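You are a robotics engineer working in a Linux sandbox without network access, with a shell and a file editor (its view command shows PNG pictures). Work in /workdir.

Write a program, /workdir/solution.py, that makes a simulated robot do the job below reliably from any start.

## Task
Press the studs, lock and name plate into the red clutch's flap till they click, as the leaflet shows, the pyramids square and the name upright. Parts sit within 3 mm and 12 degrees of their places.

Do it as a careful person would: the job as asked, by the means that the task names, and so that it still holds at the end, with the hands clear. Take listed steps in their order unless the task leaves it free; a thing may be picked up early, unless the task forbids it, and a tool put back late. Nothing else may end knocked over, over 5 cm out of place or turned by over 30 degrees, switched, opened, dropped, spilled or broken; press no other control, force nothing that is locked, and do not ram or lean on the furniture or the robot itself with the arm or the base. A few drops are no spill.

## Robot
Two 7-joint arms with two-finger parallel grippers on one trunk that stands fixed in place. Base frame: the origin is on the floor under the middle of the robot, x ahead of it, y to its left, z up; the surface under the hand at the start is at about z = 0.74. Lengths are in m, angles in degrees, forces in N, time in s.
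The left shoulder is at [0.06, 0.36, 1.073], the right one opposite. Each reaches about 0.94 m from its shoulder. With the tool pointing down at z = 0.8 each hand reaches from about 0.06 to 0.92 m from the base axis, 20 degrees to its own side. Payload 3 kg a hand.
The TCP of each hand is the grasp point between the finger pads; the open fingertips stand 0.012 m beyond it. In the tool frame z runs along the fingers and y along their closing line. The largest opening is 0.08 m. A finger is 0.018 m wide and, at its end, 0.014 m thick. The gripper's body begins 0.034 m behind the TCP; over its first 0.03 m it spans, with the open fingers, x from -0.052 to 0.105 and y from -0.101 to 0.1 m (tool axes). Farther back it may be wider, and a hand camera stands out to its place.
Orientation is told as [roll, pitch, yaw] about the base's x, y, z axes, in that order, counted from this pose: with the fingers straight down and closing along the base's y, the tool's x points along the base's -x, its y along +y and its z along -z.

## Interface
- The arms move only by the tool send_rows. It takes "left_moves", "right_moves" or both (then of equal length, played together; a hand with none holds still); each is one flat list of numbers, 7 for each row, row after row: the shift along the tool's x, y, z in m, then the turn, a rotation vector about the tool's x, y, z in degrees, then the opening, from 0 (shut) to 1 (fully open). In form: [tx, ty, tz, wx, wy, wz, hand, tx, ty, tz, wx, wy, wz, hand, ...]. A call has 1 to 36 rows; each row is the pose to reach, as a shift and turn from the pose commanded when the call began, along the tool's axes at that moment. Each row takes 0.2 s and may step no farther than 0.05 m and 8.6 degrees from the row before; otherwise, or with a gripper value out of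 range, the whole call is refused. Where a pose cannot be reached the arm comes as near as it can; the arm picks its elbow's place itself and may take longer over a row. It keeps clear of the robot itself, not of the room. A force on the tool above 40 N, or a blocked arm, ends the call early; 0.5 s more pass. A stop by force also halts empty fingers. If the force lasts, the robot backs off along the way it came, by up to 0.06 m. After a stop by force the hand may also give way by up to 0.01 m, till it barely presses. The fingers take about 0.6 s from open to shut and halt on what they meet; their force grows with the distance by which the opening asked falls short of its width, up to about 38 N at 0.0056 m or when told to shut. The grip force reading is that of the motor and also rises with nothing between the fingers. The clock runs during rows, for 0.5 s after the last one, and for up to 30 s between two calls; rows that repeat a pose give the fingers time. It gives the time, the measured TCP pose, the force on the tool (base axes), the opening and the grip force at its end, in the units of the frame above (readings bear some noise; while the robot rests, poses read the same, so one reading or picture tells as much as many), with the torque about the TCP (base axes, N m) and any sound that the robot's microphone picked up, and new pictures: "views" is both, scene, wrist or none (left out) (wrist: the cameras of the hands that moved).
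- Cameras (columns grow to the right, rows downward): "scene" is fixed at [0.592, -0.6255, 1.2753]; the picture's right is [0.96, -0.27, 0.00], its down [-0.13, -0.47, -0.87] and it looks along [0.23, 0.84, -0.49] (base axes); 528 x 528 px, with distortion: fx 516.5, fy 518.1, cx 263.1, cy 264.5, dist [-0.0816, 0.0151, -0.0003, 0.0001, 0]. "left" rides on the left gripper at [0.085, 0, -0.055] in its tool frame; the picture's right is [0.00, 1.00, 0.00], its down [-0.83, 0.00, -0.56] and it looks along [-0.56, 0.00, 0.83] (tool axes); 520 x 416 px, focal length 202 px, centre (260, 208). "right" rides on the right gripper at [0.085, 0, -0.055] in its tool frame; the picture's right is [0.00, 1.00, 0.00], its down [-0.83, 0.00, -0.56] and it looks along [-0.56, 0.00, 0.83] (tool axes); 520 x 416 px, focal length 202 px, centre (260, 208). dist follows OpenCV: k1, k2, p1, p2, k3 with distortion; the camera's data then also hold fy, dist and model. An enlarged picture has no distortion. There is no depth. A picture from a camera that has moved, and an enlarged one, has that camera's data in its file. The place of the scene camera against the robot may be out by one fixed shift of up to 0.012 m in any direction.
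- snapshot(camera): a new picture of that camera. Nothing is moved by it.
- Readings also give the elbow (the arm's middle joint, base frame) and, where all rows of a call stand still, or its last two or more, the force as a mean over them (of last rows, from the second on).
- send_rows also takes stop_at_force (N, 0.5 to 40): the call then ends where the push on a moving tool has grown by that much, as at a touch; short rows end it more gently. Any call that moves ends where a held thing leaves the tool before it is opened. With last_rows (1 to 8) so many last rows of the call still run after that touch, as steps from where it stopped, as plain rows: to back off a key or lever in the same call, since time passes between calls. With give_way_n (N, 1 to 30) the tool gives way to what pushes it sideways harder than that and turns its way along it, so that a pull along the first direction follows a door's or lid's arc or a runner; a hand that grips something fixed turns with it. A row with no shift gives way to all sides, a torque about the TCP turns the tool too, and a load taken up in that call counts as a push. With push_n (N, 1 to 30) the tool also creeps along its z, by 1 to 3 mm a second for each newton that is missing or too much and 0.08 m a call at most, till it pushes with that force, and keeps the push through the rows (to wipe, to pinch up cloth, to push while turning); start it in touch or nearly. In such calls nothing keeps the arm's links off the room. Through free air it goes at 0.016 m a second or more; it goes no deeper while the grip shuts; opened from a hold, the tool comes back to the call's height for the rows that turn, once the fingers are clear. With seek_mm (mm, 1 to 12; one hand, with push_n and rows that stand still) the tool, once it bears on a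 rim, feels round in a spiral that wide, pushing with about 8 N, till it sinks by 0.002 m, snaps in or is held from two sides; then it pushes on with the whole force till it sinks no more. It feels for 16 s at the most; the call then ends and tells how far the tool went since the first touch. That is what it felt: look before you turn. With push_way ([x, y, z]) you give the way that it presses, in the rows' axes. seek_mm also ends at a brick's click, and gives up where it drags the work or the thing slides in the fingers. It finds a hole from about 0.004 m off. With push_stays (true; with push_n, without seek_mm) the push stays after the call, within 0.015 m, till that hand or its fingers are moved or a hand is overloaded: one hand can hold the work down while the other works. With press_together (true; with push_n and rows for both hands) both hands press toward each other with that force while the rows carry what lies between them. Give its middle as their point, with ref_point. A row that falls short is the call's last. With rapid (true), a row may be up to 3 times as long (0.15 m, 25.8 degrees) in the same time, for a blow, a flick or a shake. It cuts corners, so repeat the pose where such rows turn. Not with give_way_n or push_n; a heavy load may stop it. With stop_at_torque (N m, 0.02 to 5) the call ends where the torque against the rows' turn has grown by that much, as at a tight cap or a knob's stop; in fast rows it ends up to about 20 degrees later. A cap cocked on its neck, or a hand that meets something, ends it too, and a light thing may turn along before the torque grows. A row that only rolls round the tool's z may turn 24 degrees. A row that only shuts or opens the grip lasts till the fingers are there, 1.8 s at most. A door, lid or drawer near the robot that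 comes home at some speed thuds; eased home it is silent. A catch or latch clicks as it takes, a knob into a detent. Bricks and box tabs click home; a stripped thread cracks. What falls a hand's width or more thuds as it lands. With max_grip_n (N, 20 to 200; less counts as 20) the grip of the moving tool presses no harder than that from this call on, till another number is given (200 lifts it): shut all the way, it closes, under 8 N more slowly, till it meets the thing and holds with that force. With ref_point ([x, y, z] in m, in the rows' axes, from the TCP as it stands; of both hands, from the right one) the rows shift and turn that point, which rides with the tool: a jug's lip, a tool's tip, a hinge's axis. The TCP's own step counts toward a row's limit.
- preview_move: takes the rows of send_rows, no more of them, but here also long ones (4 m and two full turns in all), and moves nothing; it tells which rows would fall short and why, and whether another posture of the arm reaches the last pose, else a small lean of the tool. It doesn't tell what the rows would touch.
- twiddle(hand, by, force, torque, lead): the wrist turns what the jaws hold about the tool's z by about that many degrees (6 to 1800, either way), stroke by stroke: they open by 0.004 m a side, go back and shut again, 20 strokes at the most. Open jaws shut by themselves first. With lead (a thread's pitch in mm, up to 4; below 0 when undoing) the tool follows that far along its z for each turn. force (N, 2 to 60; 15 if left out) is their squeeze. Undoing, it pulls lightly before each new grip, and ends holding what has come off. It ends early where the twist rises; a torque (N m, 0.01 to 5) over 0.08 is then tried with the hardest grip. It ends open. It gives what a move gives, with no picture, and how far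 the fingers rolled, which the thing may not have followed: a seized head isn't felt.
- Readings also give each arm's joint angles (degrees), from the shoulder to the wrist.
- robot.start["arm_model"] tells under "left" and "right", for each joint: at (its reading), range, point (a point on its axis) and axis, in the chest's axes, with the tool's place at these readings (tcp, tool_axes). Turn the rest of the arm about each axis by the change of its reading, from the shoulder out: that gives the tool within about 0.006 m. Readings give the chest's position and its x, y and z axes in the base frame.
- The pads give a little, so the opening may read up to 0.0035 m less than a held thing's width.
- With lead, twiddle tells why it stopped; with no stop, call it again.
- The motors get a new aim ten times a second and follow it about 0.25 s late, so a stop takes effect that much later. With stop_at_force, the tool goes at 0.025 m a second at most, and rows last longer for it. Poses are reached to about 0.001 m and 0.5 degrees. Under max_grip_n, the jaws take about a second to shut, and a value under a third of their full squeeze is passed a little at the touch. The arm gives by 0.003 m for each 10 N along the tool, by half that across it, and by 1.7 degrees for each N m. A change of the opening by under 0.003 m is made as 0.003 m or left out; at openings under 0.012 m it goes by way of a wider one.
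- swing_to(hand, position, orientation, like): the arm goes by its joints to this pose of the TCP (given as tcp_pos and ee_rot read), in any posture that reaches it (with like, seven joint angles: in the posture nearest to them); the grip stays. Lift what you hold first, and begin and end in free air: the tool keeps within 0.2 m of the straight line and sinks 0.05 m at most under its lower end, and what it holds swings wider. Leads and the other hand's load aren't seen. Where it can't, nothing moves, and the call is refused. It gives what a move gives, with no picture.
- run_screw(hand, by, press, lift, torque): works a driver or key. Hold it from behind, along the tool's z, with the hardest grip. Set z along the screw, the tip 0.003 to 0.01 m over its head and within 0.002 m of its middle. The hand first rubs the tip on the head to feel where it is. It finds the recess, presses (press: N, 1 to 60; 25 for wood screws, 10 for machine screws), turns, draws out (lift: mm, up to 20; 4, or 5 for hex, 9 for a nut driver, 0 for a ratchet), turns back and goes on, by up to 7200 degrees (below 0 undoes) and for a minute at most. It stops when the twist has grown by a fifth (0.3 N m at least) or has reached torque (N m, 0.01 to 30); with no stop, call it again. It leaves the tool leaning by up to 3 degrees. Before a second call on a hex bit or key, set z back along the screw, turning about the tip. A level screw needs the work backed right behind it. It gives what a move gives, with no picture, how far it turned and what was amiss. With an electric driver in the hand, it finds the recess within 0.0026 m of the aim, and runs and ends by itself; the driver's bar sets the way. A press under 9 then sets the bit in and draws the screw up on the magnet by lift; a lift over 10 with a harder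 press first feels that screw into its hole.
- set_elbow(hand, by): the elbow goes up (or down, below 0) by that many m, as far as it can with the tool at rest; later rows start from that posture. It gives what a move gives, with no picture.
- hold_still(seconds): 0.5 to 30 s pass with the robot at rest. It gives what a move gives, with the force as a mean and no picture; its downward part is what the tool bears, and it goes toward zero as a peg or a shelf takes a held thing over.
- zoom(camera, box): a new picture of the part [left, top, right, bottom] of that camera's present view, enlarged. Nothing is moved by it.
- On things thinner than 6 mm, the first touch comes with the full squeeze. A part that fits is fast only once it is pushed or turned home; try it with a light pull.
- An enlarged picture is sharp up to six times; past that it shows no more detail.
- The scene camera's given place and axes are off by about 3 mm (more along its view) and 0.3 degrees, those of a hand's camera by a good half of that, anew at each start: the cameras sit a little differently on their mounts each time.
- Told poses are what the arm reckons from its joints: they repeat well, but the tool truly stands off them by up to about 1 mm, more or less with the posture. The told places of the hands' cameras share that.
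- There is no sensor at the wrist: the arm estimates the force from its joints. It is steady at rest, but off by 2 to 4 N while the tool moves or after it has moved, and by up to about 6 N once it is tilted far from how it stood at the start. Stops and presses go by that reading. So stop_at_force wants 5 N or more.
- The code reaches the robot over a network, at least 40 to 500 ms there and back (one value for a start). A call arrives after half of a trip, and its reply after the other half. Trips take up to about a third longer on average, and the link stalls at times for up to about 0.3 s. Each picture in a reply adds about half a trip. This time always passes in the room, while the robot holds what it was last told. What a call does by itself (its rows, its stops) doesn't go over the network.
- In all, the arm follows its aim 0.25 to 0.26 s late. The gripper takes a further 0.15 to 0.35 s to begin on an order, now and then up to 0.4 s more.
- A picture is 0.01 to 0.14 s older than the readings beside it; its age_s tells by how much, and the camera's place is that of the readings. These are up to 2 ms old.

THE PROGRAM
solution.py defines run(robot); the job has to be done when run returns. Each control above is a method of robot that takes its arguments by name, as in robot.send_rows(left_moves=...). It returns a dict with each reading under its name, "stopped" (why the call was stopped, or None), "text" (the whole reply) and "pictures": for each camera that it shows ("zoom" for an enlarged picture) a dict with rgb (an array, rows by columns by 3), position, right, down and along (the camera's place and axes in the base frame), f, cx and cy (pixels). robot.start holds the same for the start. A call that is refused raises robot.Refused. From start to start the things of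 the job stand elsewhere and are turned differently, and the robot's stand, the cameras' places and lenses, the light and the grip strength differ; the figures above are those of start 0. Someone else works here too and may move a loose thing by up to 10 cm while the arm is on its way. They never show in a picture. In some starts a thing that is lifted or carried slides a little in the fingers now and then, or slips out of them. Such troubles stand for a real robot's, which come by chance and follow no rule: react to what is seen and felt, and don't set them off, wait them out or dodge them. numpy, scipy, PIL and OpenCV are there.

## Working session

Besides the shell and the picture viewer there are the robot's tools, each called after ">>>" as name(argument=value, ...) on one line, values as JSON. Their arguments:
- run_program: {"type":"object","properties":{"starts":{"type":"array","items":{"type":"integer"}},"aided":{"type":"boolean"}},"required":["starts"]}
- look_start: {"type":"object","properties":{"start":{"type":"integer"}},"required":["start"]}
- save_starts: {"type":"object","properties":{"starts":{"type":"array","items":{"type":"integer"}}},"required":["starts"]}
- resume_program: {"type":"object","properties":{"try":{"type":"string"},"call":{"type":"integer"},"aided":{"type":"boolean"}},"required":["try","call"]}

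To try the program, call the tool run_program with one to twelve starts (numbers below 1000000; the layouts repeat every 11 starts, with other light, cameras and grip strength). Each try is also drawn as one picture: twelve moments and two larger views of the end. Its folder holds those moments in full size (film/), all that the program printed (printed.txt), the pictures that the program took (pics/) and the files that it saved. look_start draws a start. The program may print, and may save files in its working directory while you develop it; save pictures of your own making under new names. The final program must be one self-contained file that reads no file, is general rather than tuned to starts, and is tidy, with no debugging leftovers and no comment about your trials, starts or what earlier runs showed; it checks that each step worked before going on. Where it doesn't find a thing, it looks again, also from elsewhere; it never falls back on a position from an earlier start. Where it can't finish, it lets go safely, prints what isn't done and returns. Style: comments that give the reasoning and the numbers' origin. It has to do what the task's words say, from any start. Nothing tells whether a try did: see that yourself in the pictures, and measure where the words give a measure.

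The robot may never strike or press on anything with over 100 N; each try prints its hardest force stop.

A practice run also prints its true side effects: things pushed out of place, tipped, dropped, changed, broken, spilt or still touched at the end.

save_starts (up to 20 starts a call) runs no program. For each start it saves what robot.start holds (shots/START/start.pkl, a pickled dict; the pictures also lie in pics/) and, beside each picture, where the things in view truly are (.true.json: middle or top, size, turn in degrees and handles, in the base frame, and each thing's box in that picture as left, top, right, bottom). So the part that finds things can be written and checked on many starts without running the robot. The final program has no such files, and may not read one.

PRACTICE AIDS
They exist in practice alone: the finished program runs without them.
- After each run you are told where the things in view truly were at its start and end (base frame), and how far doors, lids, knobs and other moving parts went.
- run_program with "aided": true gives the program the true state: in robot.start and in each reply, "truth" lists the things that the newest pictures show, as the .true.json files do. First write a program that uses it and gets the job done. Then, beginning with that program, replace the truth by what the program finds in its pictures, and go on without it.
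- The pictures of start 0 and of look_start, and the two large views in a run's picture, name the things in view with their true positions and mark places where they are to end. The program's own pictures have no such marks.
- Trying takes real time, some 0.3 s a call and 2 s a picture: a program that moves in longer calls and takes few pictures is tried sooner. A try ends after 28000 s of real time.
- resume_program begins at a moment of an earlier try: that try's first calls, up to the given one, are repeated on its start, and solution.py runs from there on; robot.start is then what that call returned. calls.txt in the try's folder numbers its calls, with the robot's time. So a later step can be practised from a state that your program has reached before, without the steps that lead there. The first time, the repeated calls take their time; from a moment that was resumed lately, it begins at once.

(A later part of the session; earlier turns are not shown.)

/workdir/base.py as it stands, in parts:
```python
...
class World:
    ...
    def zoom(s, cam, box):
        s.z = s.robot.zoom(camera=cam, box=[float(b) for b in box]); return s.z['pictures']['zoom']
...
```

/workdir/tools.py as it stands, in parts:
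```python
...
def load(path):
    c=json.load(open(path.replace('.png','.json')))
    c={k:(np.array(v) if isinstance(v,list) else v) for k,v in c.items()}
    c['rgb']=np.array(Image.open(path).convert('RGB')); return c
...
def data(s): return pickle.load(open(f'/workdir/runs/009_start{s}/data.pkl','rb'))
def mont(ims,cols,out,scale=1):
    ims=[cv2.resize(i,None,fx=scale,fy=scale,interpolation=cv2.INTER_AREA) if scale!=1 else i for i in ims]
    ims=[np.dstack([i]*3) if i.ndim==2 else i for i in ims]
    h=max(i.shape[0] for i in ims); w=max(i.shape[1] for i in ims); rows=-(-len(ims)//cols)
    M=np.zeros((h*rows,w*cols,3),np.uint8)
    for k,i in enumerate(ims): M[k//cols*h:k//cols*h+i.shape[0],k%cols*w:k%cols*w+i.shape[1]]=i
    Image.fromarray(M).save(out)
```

```bash
cd /workdir; cat p2_vision.py; cat base.py
```

```text
# ----------------------------------------------------------------------------------- seeing

# Edges of the fingers' camera side (tool frame, mm; y from the pad's face), measured in close
# pictures: finger, then the two ends as (y, z). The brighter side is on the right of each as
# the picture shows it.
FINGER_EDGES = [(-1, (9.8, 9.1), (9.8, -4.8)), (1, (9.5, -4.8), (9.6, 9.4)),
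                (-1, (14.8, -4.9), (14.8, 8.8)), (1, (14.5, 7.9), (14.6, -4.8)),
                (-1, (14.4, 9.8), (10.3, 9.9)), (1, (10.0, 10.1), (13.9, 10.2)),
                (-1, (8.0, -5.3), (1.0, -5.3)), (1, (0.8, -5.2), (7.8, -5.2))]
FINGER_SIDE = 8.8


def finger_blocks(opening):
    """Corners of boxes round the fingers' ends and shanks, in the tool's frame."""
    boxes = [((-9, 9), (0, 14.8), (-5.5, 11)), ((-10.5, 10.5), (8, 28), (-40, -5))]
    return [np.array(list(itertools.product(*box))) * [MM, side * MM, MM] + [0, side * opening / 2, 0]
            for side in (-1, 1) for box in boxes]


def climb(score, spans, counts):
    """The arguments within about +-spans that score best: a grid, then a simplex search."""
    spans = np.array(spans, float)
    grid = itertools.product(*[np.linspace(-1, 1, n) if n > 1 else [0.0] for n in counts])
    best = np.array(max(grid, key=lambda x: score(np.array(x) * spans)))
    simplex = best + np.vstack([np.zeros(len(spans)), np.diag(1.0 / np.array(counts))])
    found = minimize(lambda x: -score(x * spans), best, method="Nelder-Mead",
                     bounds=[(-1.6, 2.1)] * len(spans),
                     options={"initial_simplex": simplex, "xatol": 0.01, "fatol": np.inf})
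    return found.x * spans, -found.fun


def disc(width):
    return cv2.getStructuringElement(cv2.MORPH_ELLIPSE, (int(width) | 1,) * 2)


def blobs(mask):
    """The outlines of a mask's connected pieces."""
    return cv2.findContours(mask.astype(np.uint8), cv2.RETR_EXTERNAL, cv2.CHAIN_APPROX_NONE)[0]


class Picture:
    """A hand camera's picture, with the tool's pose and the camera's pose on the tool."""

    def __init__(self, shot, tool, mount, opening):
        self.rgb = cv2.GaussianBlur(shot["rgb"].astype(np.float32), (0, 0), 0.8)
        self.f, self.centre = shot["f"], np.array([shot["cx"], shot["cy"]])
        self.tool, self.camera, self.opening = tool, tool * mount, opening
        self.clear = np.ones(self.rgb.shape[:2], np.float32)    # 0 where the hand hides the scene
        body = np.array(list(itertools.product((-0.03, 0.02), (-0.1, 0.1), (-0.036, -0.04))))
        for block in finger_blocks(opening) + [body]:
            corners = self.project(tool(block)).round().astype(np.int32)
            cv2.fillConvexPoly(self.clear, cv2.convexHull(corners), 0)
        self.clear = cv2.erode(self.clear, disc(2 * MM * self.scale(tool.p)))

    def project(self, points):
        q = (points - self.camera.p) @ self.camera.R
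        return self.centre + self.f * q[..., :2] / q[..., 2:]

    def scale(self, point):
        """Pixels a metre at a point."""
        return self.f / ((point - self.camera.p) @ self.camera.R[:, 2])

    def on_level(self, pixels, z):
        q = (np.asarray(pixels, float) - self.centre) / self.f
        rays = np.concatenate([q, np.ones_like(q[..., :1])], -1) @ self.camera.R.T
        return self.camera.p + rays * (z - self.camera.p[2]) / rays[..., 2:]

    @staticmethod
    def sample(image, pixels):
        return map_coordinates(image, [pixels[..., 1] - 0.5, pixels[..., 0] - 0.5], order=1)

    def shows(self, points):
        return self.sample(self.clear, self.project(np.atleast_2d(points))) > 0.99

    def mask(self, colour):
        """Ratios of the channels, which hold in any light: gold has a third as much blue as
        green and the wooden rails two thirds; the leather has over three times more red."""
        r, g, b = self.rgb.transpose(2, 0, 1) + 4
        most, least = self.rgb.max(2) + 4, self.rgb.min(2) + 4
        usual = np.median(most)
        found = {"red": lambda: r > 2.2 * g,
                 "gold": lambda: (g > 2.1 * b) & (r > g) & (r < 1.9 * g) & (g > 0.3 * usual),
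                 "black": lambda: most < 0.3 * usual,
                 "silver": lambda: (least > 0.8 * most) & (least > usual)}[colour]()
        return (found & (self.clear > 0)).astype(np.uint8)

    def layers(self, colour):
        """Images that step down across the outline of a part of this colour."""
        r, g, b = self.rgb.transpose(2, 0, 1)
        if colour == "gold":
            return [np.sqrt(np.clip(np.minimum(r, 1.35 * g) - 1.9 * b, 0, None) + 5)]
        if colour == "black":
            most = self.rgb.max(2)
            return [-np.sqrt(np.minimum(most, 0.5 * np.median(most)))]
        return [np.sqrt(channel) for channel in (r, g, b)]

    def outline(self, points, count=72):
        """Evenly spread pixels on the hull of the points, and their outward normals."""
        hull = cv2.convexHull(self.project(points).astype(np.float32))[:, 0]
        hull = np.vstack([hull, hull[:1]])
        way = np.r_[0, np.cumsum(np.linalg.norm(np.diff(hull, axis=0), axis=1))]
        at = np.linspace(0, way[-1], count, endpoint=False)
        pixels = np.column_stack([np.interp(at, way, hull[:, k]) for k in (0, 1)])
        along = np.roll(pixels, -1, 0) - np.roll(pixels, 1, 0)
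        return pixels, along[:, ::-1] * [1, -1] / np.linalg.norm(along, axis=1)[:, None]

    def contrast(self, layers, points):
        """How well the hull of the points runs along an edge, where the hand doesn't hide it.
        A narrow step places the edge; a wide one draws the search toward it."""
        pixels, normals = self.outline(points)
        across = np.array([0.25, 0.8])[:, None, None] * MM * self.scale(points[0]) * normals
        steps = np.array([self.sample(image, pixels - across) - self.sample(image, pixels + across)
                          for image in layers])
        # A mirror-like part may be brighter or darker than what is behind it: any step counts.
        steps = steps[0] if len(layers) == 1 else np.sqrt(np.linalg.norm(steps, axis=0))
        seen = self.sample(self.clear, pixels)
        return (steps.mean(0) * seen).sum() / (seen.sum() + 8)

    def filled(self, kind, pose):
        """The share of a part's outline that has its colour, if it is at this pose."""
        inside = np.zeros(self.clear.shape, np.uint8)
        cv2.fillConvexPoly(inside, self.outline(pose(kind.face))[0].round().astype(np.int32), 1)
        return (self.mask(kind.colour) * inside).sum() / max((self.clear * inside).sum(), 1.0)


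def camera_shift(picture):
    """How far the camera sits from its told place on the tool, from its view of the fingers.
    The jaws' opening is the yardstick for the distance."""
    grey = np.sqrt(picture.rgb.mean(2))
    edges = np.array([np.linspace([FINGER_SIDE, side * a[0], a[1]], [FINGER_SIDE, side * b[0], b[1]], 12)
                      * MM + [0, side * picture.opening / 2, 0] for side, a, b in FINGER_EDGES])
    ends = picture.project(picture.tool(edges[:, [0, -1]]))
    along = ends[:, 1] - ends[:, 0]
    right = (along[:, ::-1] * [-1, 1] / np.linalg.norm(along, axis=1)[:, None])[:, None]
    across = np.array([0.3, 0.3, 0.9])[:, None, None, None] * MM * picture.scale(picture.tool.p) * right

    def score(shift):
        pixels = picture.project(picture.tool(edges - shift))
        return (picture.sample(grey, pixels + across) - picture.sample(grey, pixels - across)).mean()

    return climb(score, [6 * MM] * 3, [13] * 3)


def find_clutch(picture, z):
    """The largest red patch as (area, pose), x across the clutch; None if there is none."""
    best = None
    for blob in blobs(cv2.morphologyEx(picture.mask("red"), cv2.MORPH_OPEN, disc(5))):
        plan = picture.on_level(blob[:, 0] + 0.5, z)[:, :2].astype(np.float32)
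        area = cv2.contourArea(plan)
        # A third of the clutch is more than any red drawing on the leaflet.
        if area > CLUTCH[0] * CLUTCH[1] / 3 and (best is None or area > best[0]):
            middle, (a, b), angle = cv2.minAreaRect(plan)
            best = area, level([*middle, z], wrap(angle + 90 * (a > b), 180))
    return best


def find_holes(picture, z):
    """Pixels of the dark round spots of a hole's size that have leather all round them."""
    red = picture.rgb[..., 0]
    width = HOLE * picture.scale(np.array([*picture.tool.p[:2], z]))
    leather = cv2.morphologyEx(red, cv2.MORPH_CLOSE, np.ones((int(2.2 * width) | 1,) * 2))
    around, found = picture.mask("red").astype(np.float32), []
    for blob in blobs(red < 0.55 * leather):
        moments = cv2.moments(blob)
        if moments["m00"] < 4:
            continue
        pixel = np.array([moments["m10"], moments["m01"]]) / moments["m00"] + 0.5
        point = picture.on_level(pixel, z)
        reach = np.linalg.norm(picture.on_level(blob[:, 0] + 0.5, z) - point, axis=1)
        if (0.3 * HOLE < reach.mean() < 0.65 * HOLE and reach.std() < 0.15 * reach.mean()
                and picture.sample(around, picture.project(point + ring(3.5, 0))).mean() > 0.8):
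            found.append(pixel)
    return np.array(found).reshape(-1, 2)


def fit_flap(picture, guess, leeway):
    """The flap's pose from the holes in view, and the indices of those holes.

    The holes are 28 mm or more apart, so each seen hole is tried as each hole near it and the
    shift that explains the most wins. What few holes leave open stays as guessed."""
    pixels = find_holes(picture, guess.p[2])
    if not len(pixels):
        return guess, []
    offsets = picture.on_level(pixels, guess.p[2])[:, None] - guess(HOLES)[None]
    shifts = [s for s in offsets.reshape(-1, 3) if np.linalg.norm(s) < leeway]
    if not shifts:
        return guess, []

    def misses(shift):
        return np.linalg.norm(offsets - shift, axis=2)

    shift = min(shifts, key=lambda s: np.minimum(misses(s).min(1), 9 * MM).sum() + 0.1 * np.linalg.norm(s))
    index, good = misses(shift).argmin(1), misses(shift).min(1) < 9 * MM

    def posed(x):
        return level(guess.p + x[:3] * MM, guess.yaw + x[3])

    def errors(x):
        seen = picture.project(posed(x)(HOLES[index[good]])) - pixels[good]
        return np.r_[seen.ravel() / picture.scale(guess.p) / MM, 0.05 * x[2], 0.1 * x[3]]

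    x = least_squares(errors, np.r_[shift / MM, 0], loss="soft_l1", f_scale=0.5).x
    return posed(x), list(index[good])


def fit_standing(picture, kind, guess, leeway=3 * MM):
    """The pose of an upright part near the guess, at the guess's height."""
    layers = picture.layers(kind.colour)

    def posed(x):
        return level(guess.p + [x[0], x[1], 0], guess.yaw + (x[2] if kind.repeat else 0))

    count = 2 * int(round(leeway / MM)) + 1
    x, _ = climb(lambda x: picture.contrast(layers, posed(x)(kind.face)),
                 [leeway, leeway, 6], [count, count, 3 if kind.repeat else 1])
    return posed(x)


def reads_upright(picture, pose):
    """Whether the name plate's lettering matches its pose better than the other way round."""
    x, y = np.meshgrid(np.linspace(4.2, -4.2, 24), np.linspace(23.8, -23.8, 144), indexing="ij")
    field = pose(np.stack([x * MM, y * MM, np.full(x.shape, SHOULDER)], -1))
    seen = -picture.sample(picture.rgb[..., 0], picture.project(field))
    text = cv2.putText(np.zeros((80, 480), np.uint8), "MORVESKO", (10, 65), cv2.FONT_HERSHEY_SIMPLEX, 2, 255, 7)
    left, top, width, height = cv2.boundingRect(text)
    text = cv2.resize(text[top:top + height, left:left + width], x.shape[::-1]).astype(np.float32)
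    text = cv2.GaussianBlur(text, (0, 0), 2.5)
    return ((seen - seen.mean()) * (text - text[::-1, ::-1])).sum() > 0


def find_parts(picture, z):
    """The upright parts whose undersides are at this height, told apart by colour and size."""
    found = []
    pixel = MM * picture.scale(picture.on_level(np.array(picture.clear.shape[::-1]) / 2, z))
    for colour in ("black", "gold", "silver"):
        mask = cv2.morphologyEx(picture.mask(colour), cv2.MORPH_CLOSE, disc(2.5 * pixel))
        mask = cv2.drawContours(mask, blobs(mask), -1, 1, cv2.FILLED)
        for blob in blobs(cv2.morphologyEx(mask, cv2.MORPH_OPEN, disc(6 * pixel))):
            plan = picture.on_level(blob[:, 0] + 0.5, z + SHOULDER)[:, :2].astype(np.float32)
            middle, (a, b), angle = cv2.minAreaRect(plan)
            for kind in STEPS:
                sizes = np.sort([a, b]) - 2 * np.array(kind.half)
                if kind.colour != colour or sizes.min() < -6 * MM or sizes.max() > 5 * MM:
                    continue
                yaw = wrap(angle + 90 * (a > b), min(kind.repeat, 180)) if kind.repeat else 0
                pose = fit_standing(picture, kind, level([*middle, z], yaw), 4 * MM)
                if kind is NAME and not reads_upright(picture, pose):
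                    pose = level(pose.p, pose.yaw + 180)
                if picture.shows(pose(kind.face)).all():
                    found.append(Part(kind, pose))
    return found


import numpy as np, cv2, pickle
from scipy.spatial.transform import Rotation as Rot
R0 = np.diag([-1.0, 1.0, -1.0]); UP=np.array([0,0,1.0])
def rot_of(rpy): return Rot.from_euler('xyz', rpy, degrees=True).as_matrix() @ R0
def rpy_of(R): return Rot.from_matrix(R @ R0).as_euler('xyz', degrees=True)
def lean(heading, tilt):
    h, t = np.radians([heading, tilt])
    f = np.array([np.cos(h), np.sin(h), 0]); up = np.array([0, 0, 1.0])
    z = f*np.sin(t) - up*np.cos(t); x = f*np.cos(t) + up*np.sin(t)
    return np.column_stack([x, np.cross(z, x), z])
class Arm:
    def __init__(s, w, name):
        s.w, s.name, s.open = w, name, 1.0
        s.cp, s.cR = s.p, s.R
    @property
    def p(s): return np.array(s.w.last[s.name+'_tcp_pos'])
    @property
    def R(s): return rot_of(s.w.last[s.name+'_ee_rot'])
    @property
    def force(s): return np.array(s.w.last[s.name+'_contact_force'])
    def send(s, rows, **kw):
        r = s.w.note(s.w.robot.send_rows(**{s.name+'_moves': [float(v) for r in rows for v in r]}, **kw))
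        l = np.array(rows[-1], float)
        s.cp, s.cR = s.cp + s.cR@l[:3], s.cR@Rot.from_rotvec(l[3:6], degrees=True).as_matrix()
        if r['stopped'] or 'push_n' in kw: s.cp = s.p
        return r
    def go(s, p=None, R=None, opening=None, step=0.03, hold=0, **kw):
        p0, Ra = s.cp, s.cR
        p = p0 if p is None else np.array(p, float); R = Ra if R is None else R
        if opening is not None: s.open = opening/0.08
        d = Ra.T @ (p-p0); w = Rot.from_matrix(Ra.T @ R).as_rotvec(degrees=True)
        n = int(max(1, np.ceil(np.linalg.norm(d)/step), np.ceil(np.linalg.norm(w)/8.0)))
        rows = [[*(d*k/n), *(w*k/n), s.open] for k in range(1, n+1)]
        rows += [rows[-1]]*hold
        return s.send(rows, **kw)
    def flip(s):
        sg = 1 if s.name == 'left' else -1
        return s.send([[0,0,0,0,0,sg*22.5*k,s.open] for k in range(1,9)])
    def brief(a,t=''):
        w=a.w; extra=[l for l in w.reply['text'].split('\n') if not l.startswith(('left_','right_','time','chest','left joints','right joints'))]
        print(t, w.last['time'], np.round(a.p*1000,1), 'err',np.round((a.p-a.cp)*1000,1), w.last[a.name+'_ee_rot'], 'F',a.force, 'open',w.last[a.name+'_opening'], w.last[a.name+'_grasp_force'], w.reply['stopped'], extra)
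class World:
    def __init__(s, robot):
        s.robot = robot; s.last = dict(robot.start); s.left = Arm(s,'left'); s.right = Arm(s,'right'); s.pics=[]
    def note(s, r):
        s.last.update(r); s.reply = r; return r
    def zoom(s, cam, box):
        s.z = s.robot.zoom(camera=cam, box=[float(b) for b in box]); return s.z['pictures']['zoom']
    def snap(s, cam): return s.robot.snapshot(camera=cam)['pictures'][cam]
    def truth(s,name,near):
        T=[t for t in s.z.get('truth',[]) if t['name'].startswith(name)]
        if T:
            t=min(T,key=lambda t:np.linalg.norm(np.array(t['centre'])-near)); print('   truth',t['centre'],t['yaw'],t['tilt'],t['foot_top_z'])
def project(c, P):
    d = np.asarray(P, float) - c['position']
    z = d @ c['along']
    return np.stack([c['cx'] + c['f']*(d @ c['right'])/z, c['cy'] + c['f']*(d @ c['down'])/z], -1)
def tcp_for(seat, R, ahead=0.002, clear=0.001):
    f = R[:,0]*[1,1,0]; f/=np.linalg.norm(f)
    return np.array(seat) + UP*clear - f*ahead - R@[-0.009,0,0.012]
```

View /workdir/start0/pics/000_scene.png

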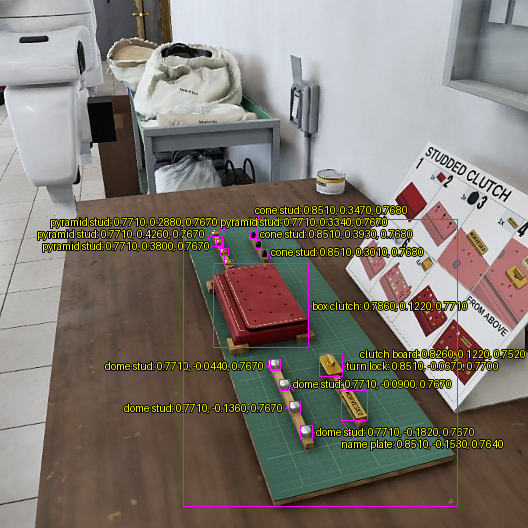

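```bash
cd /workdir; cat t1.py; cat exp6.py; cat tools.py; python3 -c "
import json
d=json.load(open('shots/0/pics/000_scene.true.json'))
print(type(d))
for t in (d if isinstance(d,list) else d['things']): print(t)
" | cut -c1-400 | head -40; ls runs runs/008_start0 runs/008_start0/pics | head -60
```

```text
import pickle,time
exec(open('p1_kit.py').read()+open('p2_vision.py').read())
np.set_printoptions(precision=1,suppress=True,linewidth=200)
AX=np.array([[0,1,0],[-0.827,0,-0.5622],[-0.5622,0,0.827]]); C0=np.array([0.085,0,-0.055])
TR={CONE:[(.851,y) for y in (.179,.225,.271)],PYRAMID:[(.771,y) for y in (.166,.212,.258,.304)],DOME:[(.771,-y) for y in (.166,.212,.258,.304)],LOCK:[(.851,-.189)],NAME:[(.851,-.275)]}
def pics(s):
    D=pickle.load(open(f'runs/009_start{s}/data.pkl','rb')); P={}; info=[]
    for h in ('left','right'):
        mk=lambda c,m:Picture(c,Pose(c['p'],c['R']),m,c['opening'])
        m=Pose(C0,AX.T); d,sc=camera_shift(mk(D['fingers_'+h],m)); m=m.moved(d); info.append((d*1000,round(sc,2)))
        for k,c in D.items():
            if h in k: P[k]=mk(c,m)
    return P,D['flap_left']['yc'],info
if __name__=='__main__':
  E={k:[] for k in STEPS}; H={k:[] for k in STEPS}
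  for s in range(12):
    t=time.time(); P,yc,info=pics(s)
    cl=[find_clutch(P['survey_'+h],0.785) for h in ('left','right')]; a,g=max([c for c in cl if c],key=lambda c:c[0])
    a2,g2=find_clutch(P['flap_left'],0.788)
    f,idx=fit_flap(P['flap_left'],g2,0.03)
    parts=find_parts(P['rails_left'],.7643)+find_parts(P['rails_right'],.7643)
    print(s,info[0],info[1],'clutch',(g.p-[.786,yc,0])[:2]*1000,round(g.yaw,1),'flap',(f.p-[.795,yc,.7908])*1000,round(f.yaw,1),len(idx),(f.p-g2.p)[0].round(4),[sum(p.kind is k for p in parts) for k in STEPS],round(time.time()-t,1))
    for p in parts:
        e=min([p.pose.p[:2]-[x,y+yc] for x,y in TR[p.kind]],key=np.linalg.norm); E[p.kind].append([*e*1000,wrap(p.pose.yaw),P['rails_left' if p.pose.p[1]>yc else 'rails_right'].filled(p.kind,p.pose)*10])
    for k,n,(x,y) in ((CONE,'hover1_left',(.851,.225)),(LOCK,'hover1_right',(.851,-.189)),(PYRAMID,'hover2_left',(.771,.212)),(DOME,'hover2_right',(.771,-.212))):
        q=fit_standing(P[n],k,level([x+.001,y+yc-.001,.7643],2)); H[k].append([*(q.p[:2]-[x,y+yc])*1000,q.yaw,P[n].filled(k,q)*10])
  for k in STEPS:
    print(k.name,np.mean(E[k],0),np.std(E[k],0),np.abs(E[k]).max(0),np.min(E[k],0)[3],'| hover',*((np.mean(H[k],0),np.std(H[k],0),np.abs(H[k]).max(0),np.min(H[k],0)[3]) if H[k] else ()))
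def both(w, pl, Rl, pr, Rr, op):
    out={}
    ds=[]
    for a,p,R in ((w.left,pl,Rl),(w.right,pr,Rr)):
        ds.append((a.cR.T@(np.array(p)-a.cp), Rot.from_matrix(a.cR.T@R).as_rotvec(degrees=True)))
    n=int(max(1,*[np.ceil(np.linalg.norm(d)/0.04) for d,_ in ds],*[np.ceil(np.linalg.norm(v)/8) for _,v in ds]))
    for a,(d,v),p,R in zip((w.left,w.right),ds,(pl,pr),(Rl,Rr)):
        out[a.name+'_moves']=[float(x) for k in list(range(1,n+1))+[n] for x in [*(d*k/n),*(v*k/n),op/0.08]]
        a.cp,a.cR,a.open=np.array(p,float),R,op/0.08
    w.note(w.robot.send_rows(**out))
def run(robot):
    w = World(robot); L, Rt = w.left, w.right; D={}
    T=robot.start['truth']; yc=max(t['centre'][1] for t in T if t['name'].startswith('pyr'))-0.304
    def keep(tag,a,box=None):
        c=w.zoom(a.name,box) if box else w.snap(a.name)
        D[tag+'_'+a.name]=dict(c,p=a.p,R=a.R,opening=w.last[a.name+'_opening'],yc=yc)
    rows=lambda sg:[float(v) for k in range(1,9) for v in [0,0,0,0,0,sg*22.5*k,1]]
    w.note(robot.send_rows(left_moves=rows(1),right_moves=rows(-1)))
    for a in (L,Rt): a.cR=a.cR@np.diag([-1.,-1,1])
    R=lean(0,34)
    both(w,[0.66,0.25,1.0],R,[0.66,-0.25,1.0],R,0.08)
    for a in (L,Rt): keep('survey',a); keep('fingers',a,[120,180,400,404])
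    both(w,[0.745,yc+0.235,0.83],R,[0.745,yc-0.235,0.83],R,0.08)
    for a in (L,Rt): keep('rails',a,[110,80,410,320])
    R=lean(0,22)
    both(w,tcp_for([0.851,yc+0.225,0.79],R),R,tcp_for([0.851,yc-0.189,0.79],R),R,0.05)
    for a in (L,Rt): keep('hover1',a,[180,195,340,323])
    both(w,tcp_for([0.771,yc+0.212,0.79],R),R,tcp_for([0.771,yc-0.212,0.79],R),R,0.024)
    for a in (L,Rt): keep('hover2',a,[180,195,340,323])
    R=lean(0,34)
    both(w,[0.745,yc,0.85],R,[0.6,-0.45,0.9],R,0.08)
    keep('flap',L,[110,80,410,320])
    pickle.dump(D,open('data.pkl','wb'))
import json, numpy as np, cv2
from PIL import Image
def load(path):
    c=json.load(open(path.replace('.png','.json')))
    c={k:(np.array(v) if isinstance(v,list) else v) for k,v in c.items()}
    c['rgb']=np.array(Image.open(path).convert('RGB')); return c
def onplane(c,uv,z):
    uv=np.asarray(uv,float)
    d=c['along']+((uv[...,:1]-c['cx'])*c['right']+(uv[...,1:]-c['cy'])*c['down'])/c['f']
    return c['position']+d*((z-c['position'][2])/d[...,2:])
import pickle
def data(s): return pickle.load(open(f'/workdir/runs/009_start{s}/data.pkl','rb'))
def mont(ims,cols,out,scale=1):
    ims=[cv2.resize(i,None,fx=scale,fy=scale,interpolation=cv2.INTER_AREA) if scale!=1 else i for i in ims]
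    ims=[np.dstack([i]*3) if i.ndim==2 else i for i in ims]
    h=max(i.shape[0] for i in ims); w=max(i.shape[1] for i in ims); rows=-(-len(ims)//cols)
    M=np.zeros((h*rows,w*cols,3),np.uint8)
    for k,i in enumerate(ims): M[k//cols*h:k//cols*h+i.shape[0],k%cols*w:k%cols*w+i.shape[1]]=i
    Image.fromarray(M).save(out)
<class 'dict'>
{'name': 'pyramid stud', 'centre': [0.771, 0.426, 0.767], 'size': [0.014, 0.014, 0.017], 'yaw': -90.0, 'tilt': 0, 'foot_top_z': [0.758, 0.775], 'box': [211, 231, 219, 236]}
{'name': 'pyramid stud', 'centre': [0.771, 0.38, 0.767], 'size': [0.014, 0.014, 0.017], 'yaw': -90.0, 'tilt': 0, 'foot_top_z': [0.758, 0.775], 'box': [216, 239, 223, 246]}
{'name': 'pyramid stud', 'centre': [0.771, 0.334, 0.767], 'size': [0.014, 0.014, 0.017], 'yaw': -90.0, 'tilt': 0, 'foot_top_z': [0.758, 0.775], 'box': [220, 248, 228, 255]}
{'name': 'pyramid stud', 'centre': [0.771, 0.288, 0.767], 'size': [0.014, 0.014, 0.017], 'yaw': -90.0, 'tilt': 0, 'foot_top_z': [0.758, 0.775], 'box': [224, 259, 233, 265]}
{'name': 'dome stud', 'centre': [0.771, -0.044, 0.767], 'size': [0.015, 0.015, 0.017], 'yaw': -90.0, 'tilt': 0, 'foot_top_z': [0.758, 0.775], 'box': [270, 359, 280, 370]}
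{'name': 'dome stud', 'centre': [0.771, -0.09, 0.767], 'size': [0.015, 0.015, 0.017], 'yaw': -90.0, 'tilt': 0, 'foot_top_z': [0.758, 0.775], 'box': [279, 379, 289, 390]}
{'name': 'dome stud', 'centre': [0.771, -0.136, 0.767], 'size': [0.015, 0.015, 0.017], 'yaw': -90.0, 'tilt': 0, 'foot_top_z': [0.758, 0.775], 'box': [289, 401, 300, 413]}
{'name': 'dome stud', 'centre': [0.771, -0.182, 0.767], 'size': [0.015, 0.015, 0.017], 'yaw': -90.0, 'tilt': 0, 'foot_top_z': [0.758, 0.775], 'box': [300, 425, 312, 439]}
{'name': 'cone stud', 'centre': [0.851, 0.393, 0.768], 'size': [0.014, 0.014, 0.019], 'yaw': -90.0, 'tilt': 0, 'foot_top_z': [0.758, 0.777], 'box': [250, 231, 256, 238]}
{'name': 'cone stud', 'centre': [0.851, 0.347, 0.768], 'size': [0.014, 0.014, 0.019], 'yaw': -90.0, 'tilt': 0, 'foot_top_z': [0.758, 0.777], 'box': [255, 240, 261, 248]}
{'name': 'cone stud', 'centre': [0.851, 0.301, 0.768], 'size': [0.014, 0.014, 0.019], 'yaw': -90.0, 'tilt': 0, 'foot_top_z': [0.758, 0.777], 'box': [261, 249, 267, 257]}
{'name': 'turn lock', 'centre': [0.851, -0.067, 0.77], 'size': [0.042, 0.024, 0.023], 'yaw': -90.0, 'tilt': 0, 'foot_top_z': [0.758, 0.781], 'box': [319, 353, 342, 376]}
{'name': 'name plate', 'centre': [0.851, -0.153, 0.764], 'size': [0.052, 0.016, 0.011], 'yaw': -90.0, 'tilt': 0, 'foot_top_z': [0.758, 0.769], 'box': [341, 390, 367, 420]}
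{'name': 'box clutch', 'centre': [0.786, 0.122, 0.771], 'size': [0.2, 0.12, 0.039], 'yaw': -90.0, 'tilt': 0, 'foot_top_z': [0.752, 0.79], 'box': [213, 263, 308, 347]}
{'name': 'clutch board', 'centre': [0.826, 0.122, 0.752], 'size': [0.76, 0.24, 0.024], 'yaw': -90.0, 'tilt': 0, 'foot_top_z': [0.74, 0.764], 'box': [183, 219, 457, 506]}
runs:
002_start0
003_start9
004_start0
005_start0
006_start0
007_start0
008_start0
009_start0
009_start1
009_start10
009_start11
009_start2
009_start3
009_start4
009_start5
009_start6
009_start7
009_start8
009_start9

runs/008_start0:
calls.txt
film
film.png
pics
printed.txt
solution.py

runs/008_start0/pics:
000_left.json
000_left.png
000_right.json
000_right.png
000_scene.json
000_scene.png
008_zoom.json
008_zoom.png
012_zoom.json
012_zoom.png
020_zoom.json
020_zoom.png
027_zoom.json
027_zoom.png
030_zoom.json
030_zoom.png
041_zoom.json
041_zoom.png
048_zoom.json
048_zoom.png
052_zoom.json
052_zoom.png
060_zoom.json
060_zoom.png
067_zoom.json
067_zoom.png
071_zoom.json
071_zoom.png
078_zoom.json
078_zoom.png
```

```bash
cd /workdir; cat exp5.py; cut -c1-420 runs/008_start0/printed.txt | head -90
```

```text
def run(robot):
    w = World(robot); L, Rt = w.left, w.right
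    L.flip(); Rt.flip()
    box=[190,215,330,327]; wide=[150,190,370,366]
    def pick(A,seat,R,op,name,ahead=0.002,bx=box):
        seat=np.array(seat)
        A.go(tcp_for([seat[0],seat[1],0.82],R,ahead),R,opening=op)
        A.go(tcp_for(seat,R,ahead,0.0015),step=0.01); A.brief('down')
        A.go(opening=0.0); A.brief('grip')
        w.zoom(A.name,bx); w.truth(name,seat)
        A.go(tcp_for([seat[0],seat[1],0.82],R,ahead),step=0.01)
    def over(A,hole,R,name,ahead=0.002,bx=box):
        hole=np.array(hole)
        A.go(tcp_for([hole[0],hole[1],0.82],R,ahead),R)
        w.zoom(A.name,bx); w.truth(name,hole)
        A.go(tcp_for(hole+[0,0,0.008],R,ahead,0.0015),step=0.005); A.brief('near')
    def leave(A,op,name,hole,bx=box):
        A.go(A.p); A.brief('relax'); A.go(opening=op); A.go(A.cp+[0,0,0.03],step=0.01); w.zoom(A.name,[150,130,370,306]); w.truth(name,hole); w.truth('box',hole)
    def push(A,n,rows=10,**kw):
        A.send([[0,0,0,0,0,0,A.open]]*rows,push_n=n,push_way=[float(v) for v in A.cR.T@-UP],**kw); A.brief('push')
    R=lean(0,26); h=[0.764,0.122,0.79]
    pick(Rt,[0.851,-0.153,0.764],R,0.062,'name',0.003,wide); over(Rt,h,R,'name',0.003,wide)
    Rt.go(Rt.cp-[0,0,0.012],step=0.002,stop_at_force=5); Rt.brief('set')
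    leave(Rt,0.060,'name',h,wide)
    Rt.go([0.6,-0.3,0.9])
    R=lean(0,20); h2=[0.826,0.122,0.79]
    pick(L,np.array(h)+[0,0,0.001],R,0.062,'name',0.003,wide); over(L,h2,R,'name',0.003,wide)
    push(L,8); push(L,18); push(L,30); leave(L,0.060,'name',h2,wide)
    L.go([0.6,0.4,0.9])
    R=lean(0,26)
    pick(Rt,[0.851,-0.067,0.764],R,0.052,'turn',0.003,wide); over(Rt,h,R,'turn',0.003,wide)
    push(Rt,25,seek_mm=3); leave(Rt,0.05,'turn',h,wide)
    Rt.go([0.6,-0.4,0.9])
    R=lean(-30,30); h=[0.826,0.122+0.047,0.79]
    pick(L,[0.771,-0.09,0.764],R,0.024,'dome'); over(L,np.array(h)+[0.0015,0.001,0],lean(-10,30),'dome')
    push(L,20,seek_mm=3); leave(L,0.021,'dome',h)
    R=lean(0,30); h=[0.826,0.122+0.08,0.79]
    pick(L,[0.771,0.288,0.764],R,0.024,'pyr'); over(L,np.array(h)+[-0.001,0.0015,0],R,'pyr')
    push(L,20,seek_mm=3); leave(L,0.021,'pyr',h)
down 11.3 [ 850.6 -153.   779.4] err [-0.2  0.  -0.8] [-0.3, 25.8, 179.6] F [0.1 1.8 0.1] open 0.0621 0.2 None []
grip 13.4 [ 850.8 -153.4  779.3] err [-0.  -0.4 -0.9] [-0.2, 25.9, 179.6] F [0.1 1.4 0.5] open 0.0508 38.1 None []
   truth [0.851, -0.153, 0.764] -90.0 0 [0.758, 0.769]
   truth [0.764, 0.122, 0.82] -90.0 0 [0.814, 0.825]
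near 22.1 [763.9 121.4 813.9] err [ 0.1 -0.6 -0.3] [-0.2, 25.9, -180.0] F [0.9 0.2 0.6] open 0.0508 37.7 None []
set 24.6 [763.6 121.6 806.1] err [0. 0. 0.] [-0.2, 25.9, -180.0] F [0.7 0.9 0.1] open 0.0508 37.6 stopped in row 7 (right hand): the force on the tool changed by as much as was asked; the commanded pose now lies on the row's line, as far along as the tool got ["stopped in row 7 (right hand): the force on the tool changed by as much as was asked; the commanded pose now lies on the row's line, as far along as the tool 
relax 25.8 [763.4 121.8 806.1] err [-0.2  0.2  0. ] [-0.2, 25.9, -180.0] F [0.6 1.  0.1] open 0.0508 37.8 None []
   truth [0.764, 0.122, 0.79] -90.0 0 [0.785, 0.795]
   truth [0.786, 0.122, 0.771] -90.0 0 [0.752, 0.79]
down 39.5 [766.  123.1 806.8] err [ 0.6  1.1 -0.1] [0.0, 20.1, -179.8] F [0.2 0.4 0.4] open 0.0621 0.1 None []
grip 41.7 [766.1 122.7 807. ] err [0.7 0.7 0.1] [0.0, 20.1, -179.9] F [ 0.  -0.3  0.2] open 0.0508 38.6 None []
   truth [0.764, 0.123, 0.79] -89.0 0 [0.785, 0.796]
   truth [0.825, 0.124, 0.819] -89.0 0 [0.813, 0.824]
near 48.4 [827.9 122.8 814.3] err [0.5 0.8 0.4] [0.0, 20.1, -179.9] F [-0.4 -0.3  1.2] open 0.0508 37.9 None []
push 51.4 [828.5 122.3 808.2] err [0. 0. 0.] [0.1, 20.2, -179.9] F [-2.1 -0.6  6.8] open 0.0508 38.3 None []
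push 54.4 [828.8 122.1 807.9] err [0. 0. 0.] [0.2, 20.5, -179.9] F [-5.2  0.7 17.5] open 0.0508 38.2 None []
push 57.4 [829.  122.2 805.2] err [0. 0. 0.] [0.1, 20.7, -179.8] F [-11.5   2.5  29.8] open 0.0508 38.4 None ['heard: snap']
relax 58.6 [829.  122.2 805.2] err [0. 0. 0.] [0.1, 20.7, -179.8] F [-11.4   2.4  29.6] open 0.0508 38.2 None []
   truth [0.826, 0.123, 0.79] -89.0 0 [0.785, 0.796]
   truth [0.787, 0.123, 0.771] -90.0 0 [0.752, 0.79]
down 72.5 [851.  -66.9 780.1] err [ 0.2  0.1 -0.1] [0.0, 26.1, -180.0] F [0.4 1.1 0.8] open 0.0518 0.0 None []
grip 74.7 [851.1 -67.  780.3] err [0.3 0.  0.1] [0.0, 26.1, -180.0] F [0.5 1.1 0.7] open 0.0408 37.4 None []
   truth [0.851, -0.067, 0.77] -90.0 0 [0.758, 0.781]
   truth [0.765, 0.122, 0.825] -90.0 0 [0.814, 0.836]
near 83.1 [764.6 122.2 814.5] err [0.8 0.2 0.3] [0.0, 26.1, -180.0] F [ 1.2  1.  -0.4] open 0.0408 38.4 None []
push 90.3 [763.4 121.4 806.7] err [0. 0. 0.] [-0.5, 26.2, 179.9] F [-0.8  0.7 -0.1] open 0.0408 38.0 stopped in row 10 (right hand): it sank and bears again, or is held from two sides; the commanded pose is now the measured one ['the right tool went since the first touch: [-0.0015, -0.0015, -0.0013]', 'heard: snap', 'stopped in row 10 (right hand): it sank and bears again, or is held from two sides; the commanded pos
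relax 91.6 [763.7 121.3 806.8] err [ 0.3 -0.1  0.1] [-0.6, 26.2, 179.9] F [-0.2  1.5 -1.5] open 0.0408 37.9 None []
   truth [0.764, 0.122, 0.796] -90.0 0 [0.785, 0.808]
   truth [0.787, 0.122, 0.771] -90.0 0 [0.752, 0.79]
down 107.0 [771.6 -88.7 778.8] err [0. 0. 0.] [-0.3, 30.1, 150.4] F [0.5 0.2 0.3] open 0.0238 0.1 stopped in row 6 (left hand): the force on the tool passed its limit at 40 N (the readings are from after the stop); the commanded pose is now the measured one ['stops so far: 1, the hardest at 40 N', 'stopped in row 6 (left hand): the force on the tool passed its limit at 40 N (the readings are from after the stop); the
grip 108.7 [771.1 -89.8 780.2] err [-0.5 -1.1  1.4] [-0.3, 30.1, 150.4] F [-2.3 -3.   1.2] open 0.0135 37.8 None ['stops so far: 1, the hardest at 40 N']
   truth [0.772, -0.089, 0.767] -94.0 1 [0.758, 0.776]
   truth [0.826, 0.171, 0.824] -74.0 1 [0.815, 0.833]
near 117.3 [824.8 170.3 815.7] err [-2.5  0.3  1.3] [-0.2, 30.1, 170.3] F [-1.2 -1.   1. ] open 0.0135 37.8 None ['stops so far: 1, the hardest at 40 N']
push 121.9 [823.8 168.5 806.3] err [0. 0. 0.] [0.1, 30.9, 170.6] F [ 1.1 -0.5  0.8] open 0.0132 37.7 stopped in row 10 (left hand): it sank and bears again, or is held from two sides; the commanded pose is now the measured one ['the left tool went since the first touch: [-0.0015, -0.0017, -0.0055]', 'heard: snap', 'stops so far: 1, the hardest at 40 N', 'stopped in row 10 (left hand): it sank and bears again, or is h
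relax 123.0 [823.8 168.5 806.3] err [0. 0. 0.] [0.1, 30.9, 170.6] F [ 0.1 -0.6  0.3] open 0.0132 38.4 None ['stops so far: 1, the hardest at 40 N']
   truth [0.832, 0.17, 0.805] -75.0 0 [0.797, 0.814]
   truth [0.792, 0.124, 0.783] -91.0 0 [0.764, 0.803]
down 131.6 [770.7 287.2 779.5] err [-0.1 -0.8 -0.9] [0.1, 30.8, -179.6] F [-1.  -0.2  1.3] open 0.0243 0.3 None ['stops so far: 1, the hardest at 40 N']
grip 133.2 [770.7 287.1 779.5] err [-0.1 -0.9 -0.9] [0.1, 30.8, -179.7] F [-0.8  0.1  2.7] open 0.013 37.7 None ['stops so far: 1, the hardest at 40 N']
   truth [0.771, 0.288, 0.767] -90.0 0 [0.758, 0.776]
   truth [0.825, 0.204, 0.823] -90.0 0 [0.814, 0.831]
near 140.7 [826.  203.3 823.4] err [ 1.2 -0.2  9. ] [0.4, 31.4, -179.4] F [-2.4  0.9 13.9] open 0.013 38.3 None ['stops so far: 1, the hardest at 40 N']
push 157.9 [826.4 199.5 823.5] err [0. 0. 0.] [0.2, 31.3, 179.5] F [2.3 2.  7.9] open 0.013 37.7 None ['the left tool went since the first touch: [0.0003, -0.0037, 0.0001]', 'stops so far: 1, the hardest at 40 N']
relax 159.1 [825.6 199.5 823.4] err [-0.8  0.  -0.1] [0.3, 31.2, 179.5] F [1.4 1.5 6.8] open 0.013 37.8 None ['stops so far: 1, the hardest at 40 N']
   truth [0.826, 0.2, 0.811] -91.0 0 [0.802, 0.82]
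   truth [0.798, 0.126, 0.783] -92.0 0 [0.764, 0.802]
```

```bash
cd /workdir; python3 - <<'E'
import pickle
s=pickle.load(open('shots/0/start.pkl','rb'))
for k,v in s.items():
    if k=='pictures':
        for c,d in v.items(): print(c,{a:(b.shape if a=='rgb' else b) for a,b in d.items()})
    else: print(k,':',str(v)[:1500])
E
head -30 runs/008_start0/calls.txt | cut -c1-200
```

```text
stopped : None
text : time: 0.0
left_tcp_pos: [0.5289, 0.3122, 1.0174]
left_ee_rot: [0.0, 0.0, 0.0]
left_contact_force: [0.0, 0.0, 0.0]
left_torque: [0.0, 0.0, 0.0]
left_opening: 0.0799
left_grasp_force: 0.1
left_joint angles: [1.1, -9.2, 4.6, 137.6, 0.9, 51.6, 5.1]
left_elbow: [0.09, 0.3531, 1.3979]
right_tcp_pos: [0.5342, -0.1149, 1.0979]
right_ee_rot: [0.0, 0.0, 0.0]
right_contact_force: [0.0, 0.0, 0.0]
right_torque: [0.0, 0.0, 0.0]
right_opening: 0.0799
right_grasp_force: 0.0
right_joint angles: [22.7, -3.4, 4.5, 118.6, 0.3, 64.9, 27.1]
right_elbow: [0.1161, -0.3299, 1.3932]
chest position: [-0.0001, -0.0, 1.0729]
chest axes: [[1.0, 0.0, 0.0], [0.0, 1.0, 0.0], [0.0, 0.0, 1.0]]
time : 0.0
left_tcp_pos : [0.5289, 0.3122, 1.0174]
left_ee_rot : [0.0, 0.0, 0.0]
left_contact_force : [0.0, 0.0, 0.0]
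left_torque : [0.0, 0.0, 0.0]
left_opening : 0.0799
left_grasp_force : 0.1
left_joint angles : [1.1, -9.2, 4.6, 137.6, 0.9, 51.6, 5.1]
left_elbow : [0.09, 0.3531, 1.3979]
right_tcp_pos : [0.5342, -0.1149, 1.0979]
right_ee_rot : [0.0, 0.0, 0.0]
right_contact_force : [0.0, 0.0, 0.0]
right_torque : [0.0, 0.0, 0.0]
right_opening : 0.0799
right_grasp_force : 0.0
right_joint angles : [22.7, -3.4, 4.5, 118.6, 0.3, 64.9, 27.1]
right_elbow : [0.1161, -0.3299, 1.3932]
chest position : [-0.0001, -0.0, 1.0729]
chest axes : [[1.0, 0.0, 0.0], [0.0, 1.0, 0.0], [0.0, 0.0, 1.0]]
scene {'position': array([ 0.592 , -0.6255,  1.2753]), 'right': array([ 0.9633, -0.2683,  0.    ]), 'down': array([-0.1308, -0.4695, -0.8732]), 'along': array([ 0.2343,  0.8412, -0.4874]), 'f': 516.5, 'cx': 263.1, 'cy': 264.5, 'fy': 518.1, 'dist': array([-0.0816,  0.0151, -0.0003,  0.0001,  0.    ]), 'model': 'radial', 'age_s': 0.05, 'rgb': (528, 528, 3)}
right {'position': array([ 0.4495, -0.1142,  1.1524]), 'right': array([-1.1e-03,  1.0e+00, -3.0e-04]), 'down': array([0.8272, 0.001 , 0.5618]), 'along': array([ 5.618e-01,  3.000e-04, -8.272e-01]), 'f': 202.1, 'cx': 260.0, 'cy': 208.0, 'age_s': 0.019, 'rgb': (416, 520, 3)}
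left {'position': array([0.4433, 0.3118, 1.073 ]), 'right': array([-1.e-03,  1.e+00,  3.e-04]), 'down': array([8.265e-01, 7.000e-04, 5.630e-01]), 'along': array([ 5.630e-01,  8.000e-04, -8.265e-01]), 'f': 202.1, 'cx': 260.0, 'cy': 208.0, 'age_s': 0.027, 'rgb': (416, 520, 3)}
arm_model : {'left': {'at': [1.15, -9.23, 4.59, 137.59, 0.91, 51.6, 5.08], 'range': [[-164.0, 164.0], [-99.0, 99.0], [-164.0, 164.0], [6.0, 174.0], [-164.0, 164.0], [-33.0, 179.0], [-209.0, 119.0]], 'point': [[0.06, 0.36, 0.0], [0.06, 0.36, 0.0], [0.0093, 0.361, 0.3119], [0.0904, 0.3528, 0.3251], [0.4411, 0.3201, 0.1513], [0.4411, 0.3201, 0.1513], [0.5287, 0.3123, 0.0443]], 'axis': [[0.0, 0.0, -1.0], [0.02, 0.9998, 0.0], [0.1603, -0.0032, -0.9871], [0.099, 0.995, 0.0128], [-0.7807, 0.0697, 0.621], [0.0892, 0.996, 0.0004], [-0.0003, -0.0004, 1.0]], 'slides': [False, False, False, False, False, False, False], 'tcp': [0.5288, 0.3124, -0.0557], 'tool_axes': [[-1.0, 0.0007, -0.0003], [0.0007, 1.0, 0.0004], [0.0003, 0.0004, -1.0]]}, 'right': {'at': [22.75, -3.43, 4.49, 118.56, 0.29, 64.9, 27.15], 'range': [[-164.0, 164.0], [-99.0, 99.0], [-164.0, 164.0], [6.0, 174.0], [-164.0, 164.0], [-33.0, 179.0], [-209.0, 119.0]], 'point': [[0.06, -0.36, 0.0], [0.06, -0.36, 0.0], [0.0426, -0.3673, 0.3154], [0.1158, -0.3296, 0.3203], [0.4562, -0.1549, 0.2318], [0.4562, -0.1549, 0.2318], [0.5345, -0.1148, 0.1248]], 'axis': [[0.0, 0.0, 1.0], [-0.3867, 0.9222, 0.0], [-0.0551, -0.0231, 0.9982], [-0.4576, 0.8892, -0.0047], [0.8058, 0.4124, -0.425], [-0.4556, 0.8902, 0.0], [-0.0008, -0.0004, -1.0]], 'slides': [False, False, False, False, False, False, False], 'tcp': [0.5344, -0.1149, 0.0248], 'tool_axes': [[-1.0, 0.0007, 0.0008], [0.0007, 1.0, -0.0004], [-0.0008, -0.0004, -1.0]]}}
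1 2.5 s send_rows
2 5.1 s send_rows
3 8.8 s send_rows
4 11.3 s send_rows
5 13.4 s send_rows
6 13.8 s zoom
7 16.3 s send_rows
8 19.3 s send_rows
9 19.9 s zoom
10 22.1 s send_rows
11 24.6 s send_rows
12 25.8 s send_rows
13 27.8 s send_rows
14 29.6 s send_rows
15 30.1 s zoom
16 34.5 s send_rows
17 37.9 s send_rows
18 39.5 s send_rows
19 41.7 s send_rows
20 42.2 s zoom
21 44.1 s send_rows
22 45.6 s send_rows
23 46.2 s zoom
24 48.4 s send_rows
25 51.4 s send_rows
26 54.4 s send_rows
27 57.4 s send_rows
28 58.6 s send_rows
29 60.8 s send_rows
30 62.6 s send_rows
```

```bash
cd /workdir; python3 - <<'E'
from tools import *
D=data(0)
print(D.keys())
mont([D['flap_left']['rgb'],D['rails_right']['rgb'],D['rails_left']['rgb'],D['survey_left']['rgb']],2,'v/a.png',0.7)
print(D['flap_left']['rgb'].shape, D['flap_left']['f'], D['hover1_left']['rgb'].shape, D['hover1_left']['f'])
fs=['006','009','020','023','041','052']
import glob
print(sorted(glob.glob('runs/008_start0/pics/*zoom.png')))
mont([load(f)['rgb'] for f in sorted(glob.glob('runs/008_start0/pics/*zoom.png'))[:12]],4,'v/b.png',0.5)
E
```

```text
dict_keys(['survey_left', 'fingers_left', 'survey_right', 'fingers_right', 'rails_left', 'rails_right', 'hover1_left', 'hover1_right', 'hover2_left', 'hover2_right', 'flap_left'])
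(416, 520, 3) 350.4 (416, 520, 3) 657.0
['runs/008_start0/pics/008_zoom.png', 'runs/008_start0/pics/012_zoom.png', 'runs/008_start0/pics/020_zoom.png', 'runs/008_start0/pics/027_zoom.png', 'runs/008_start0/pics/030_zoom.png', 'runs/008_start0/pics/041_zoom.png', 'runs/008_start0/pics/048_zoom.png', 'runs/008_start0/pics/052_zoom.png', 'runs/008_start0/pics/060_zoom.png', 'runs/008_start0/pics/067_zoom.png', 'runs/008_start0/pics/071_zoom.png', 'runs/008_start0/pics/078_zoom.png', 'runs/008_start0/pics/083_zoom.png', 'runs/008_start0/pics/087_zoom.png', 'runs/008_start0/pics/094_zoom.png']
```

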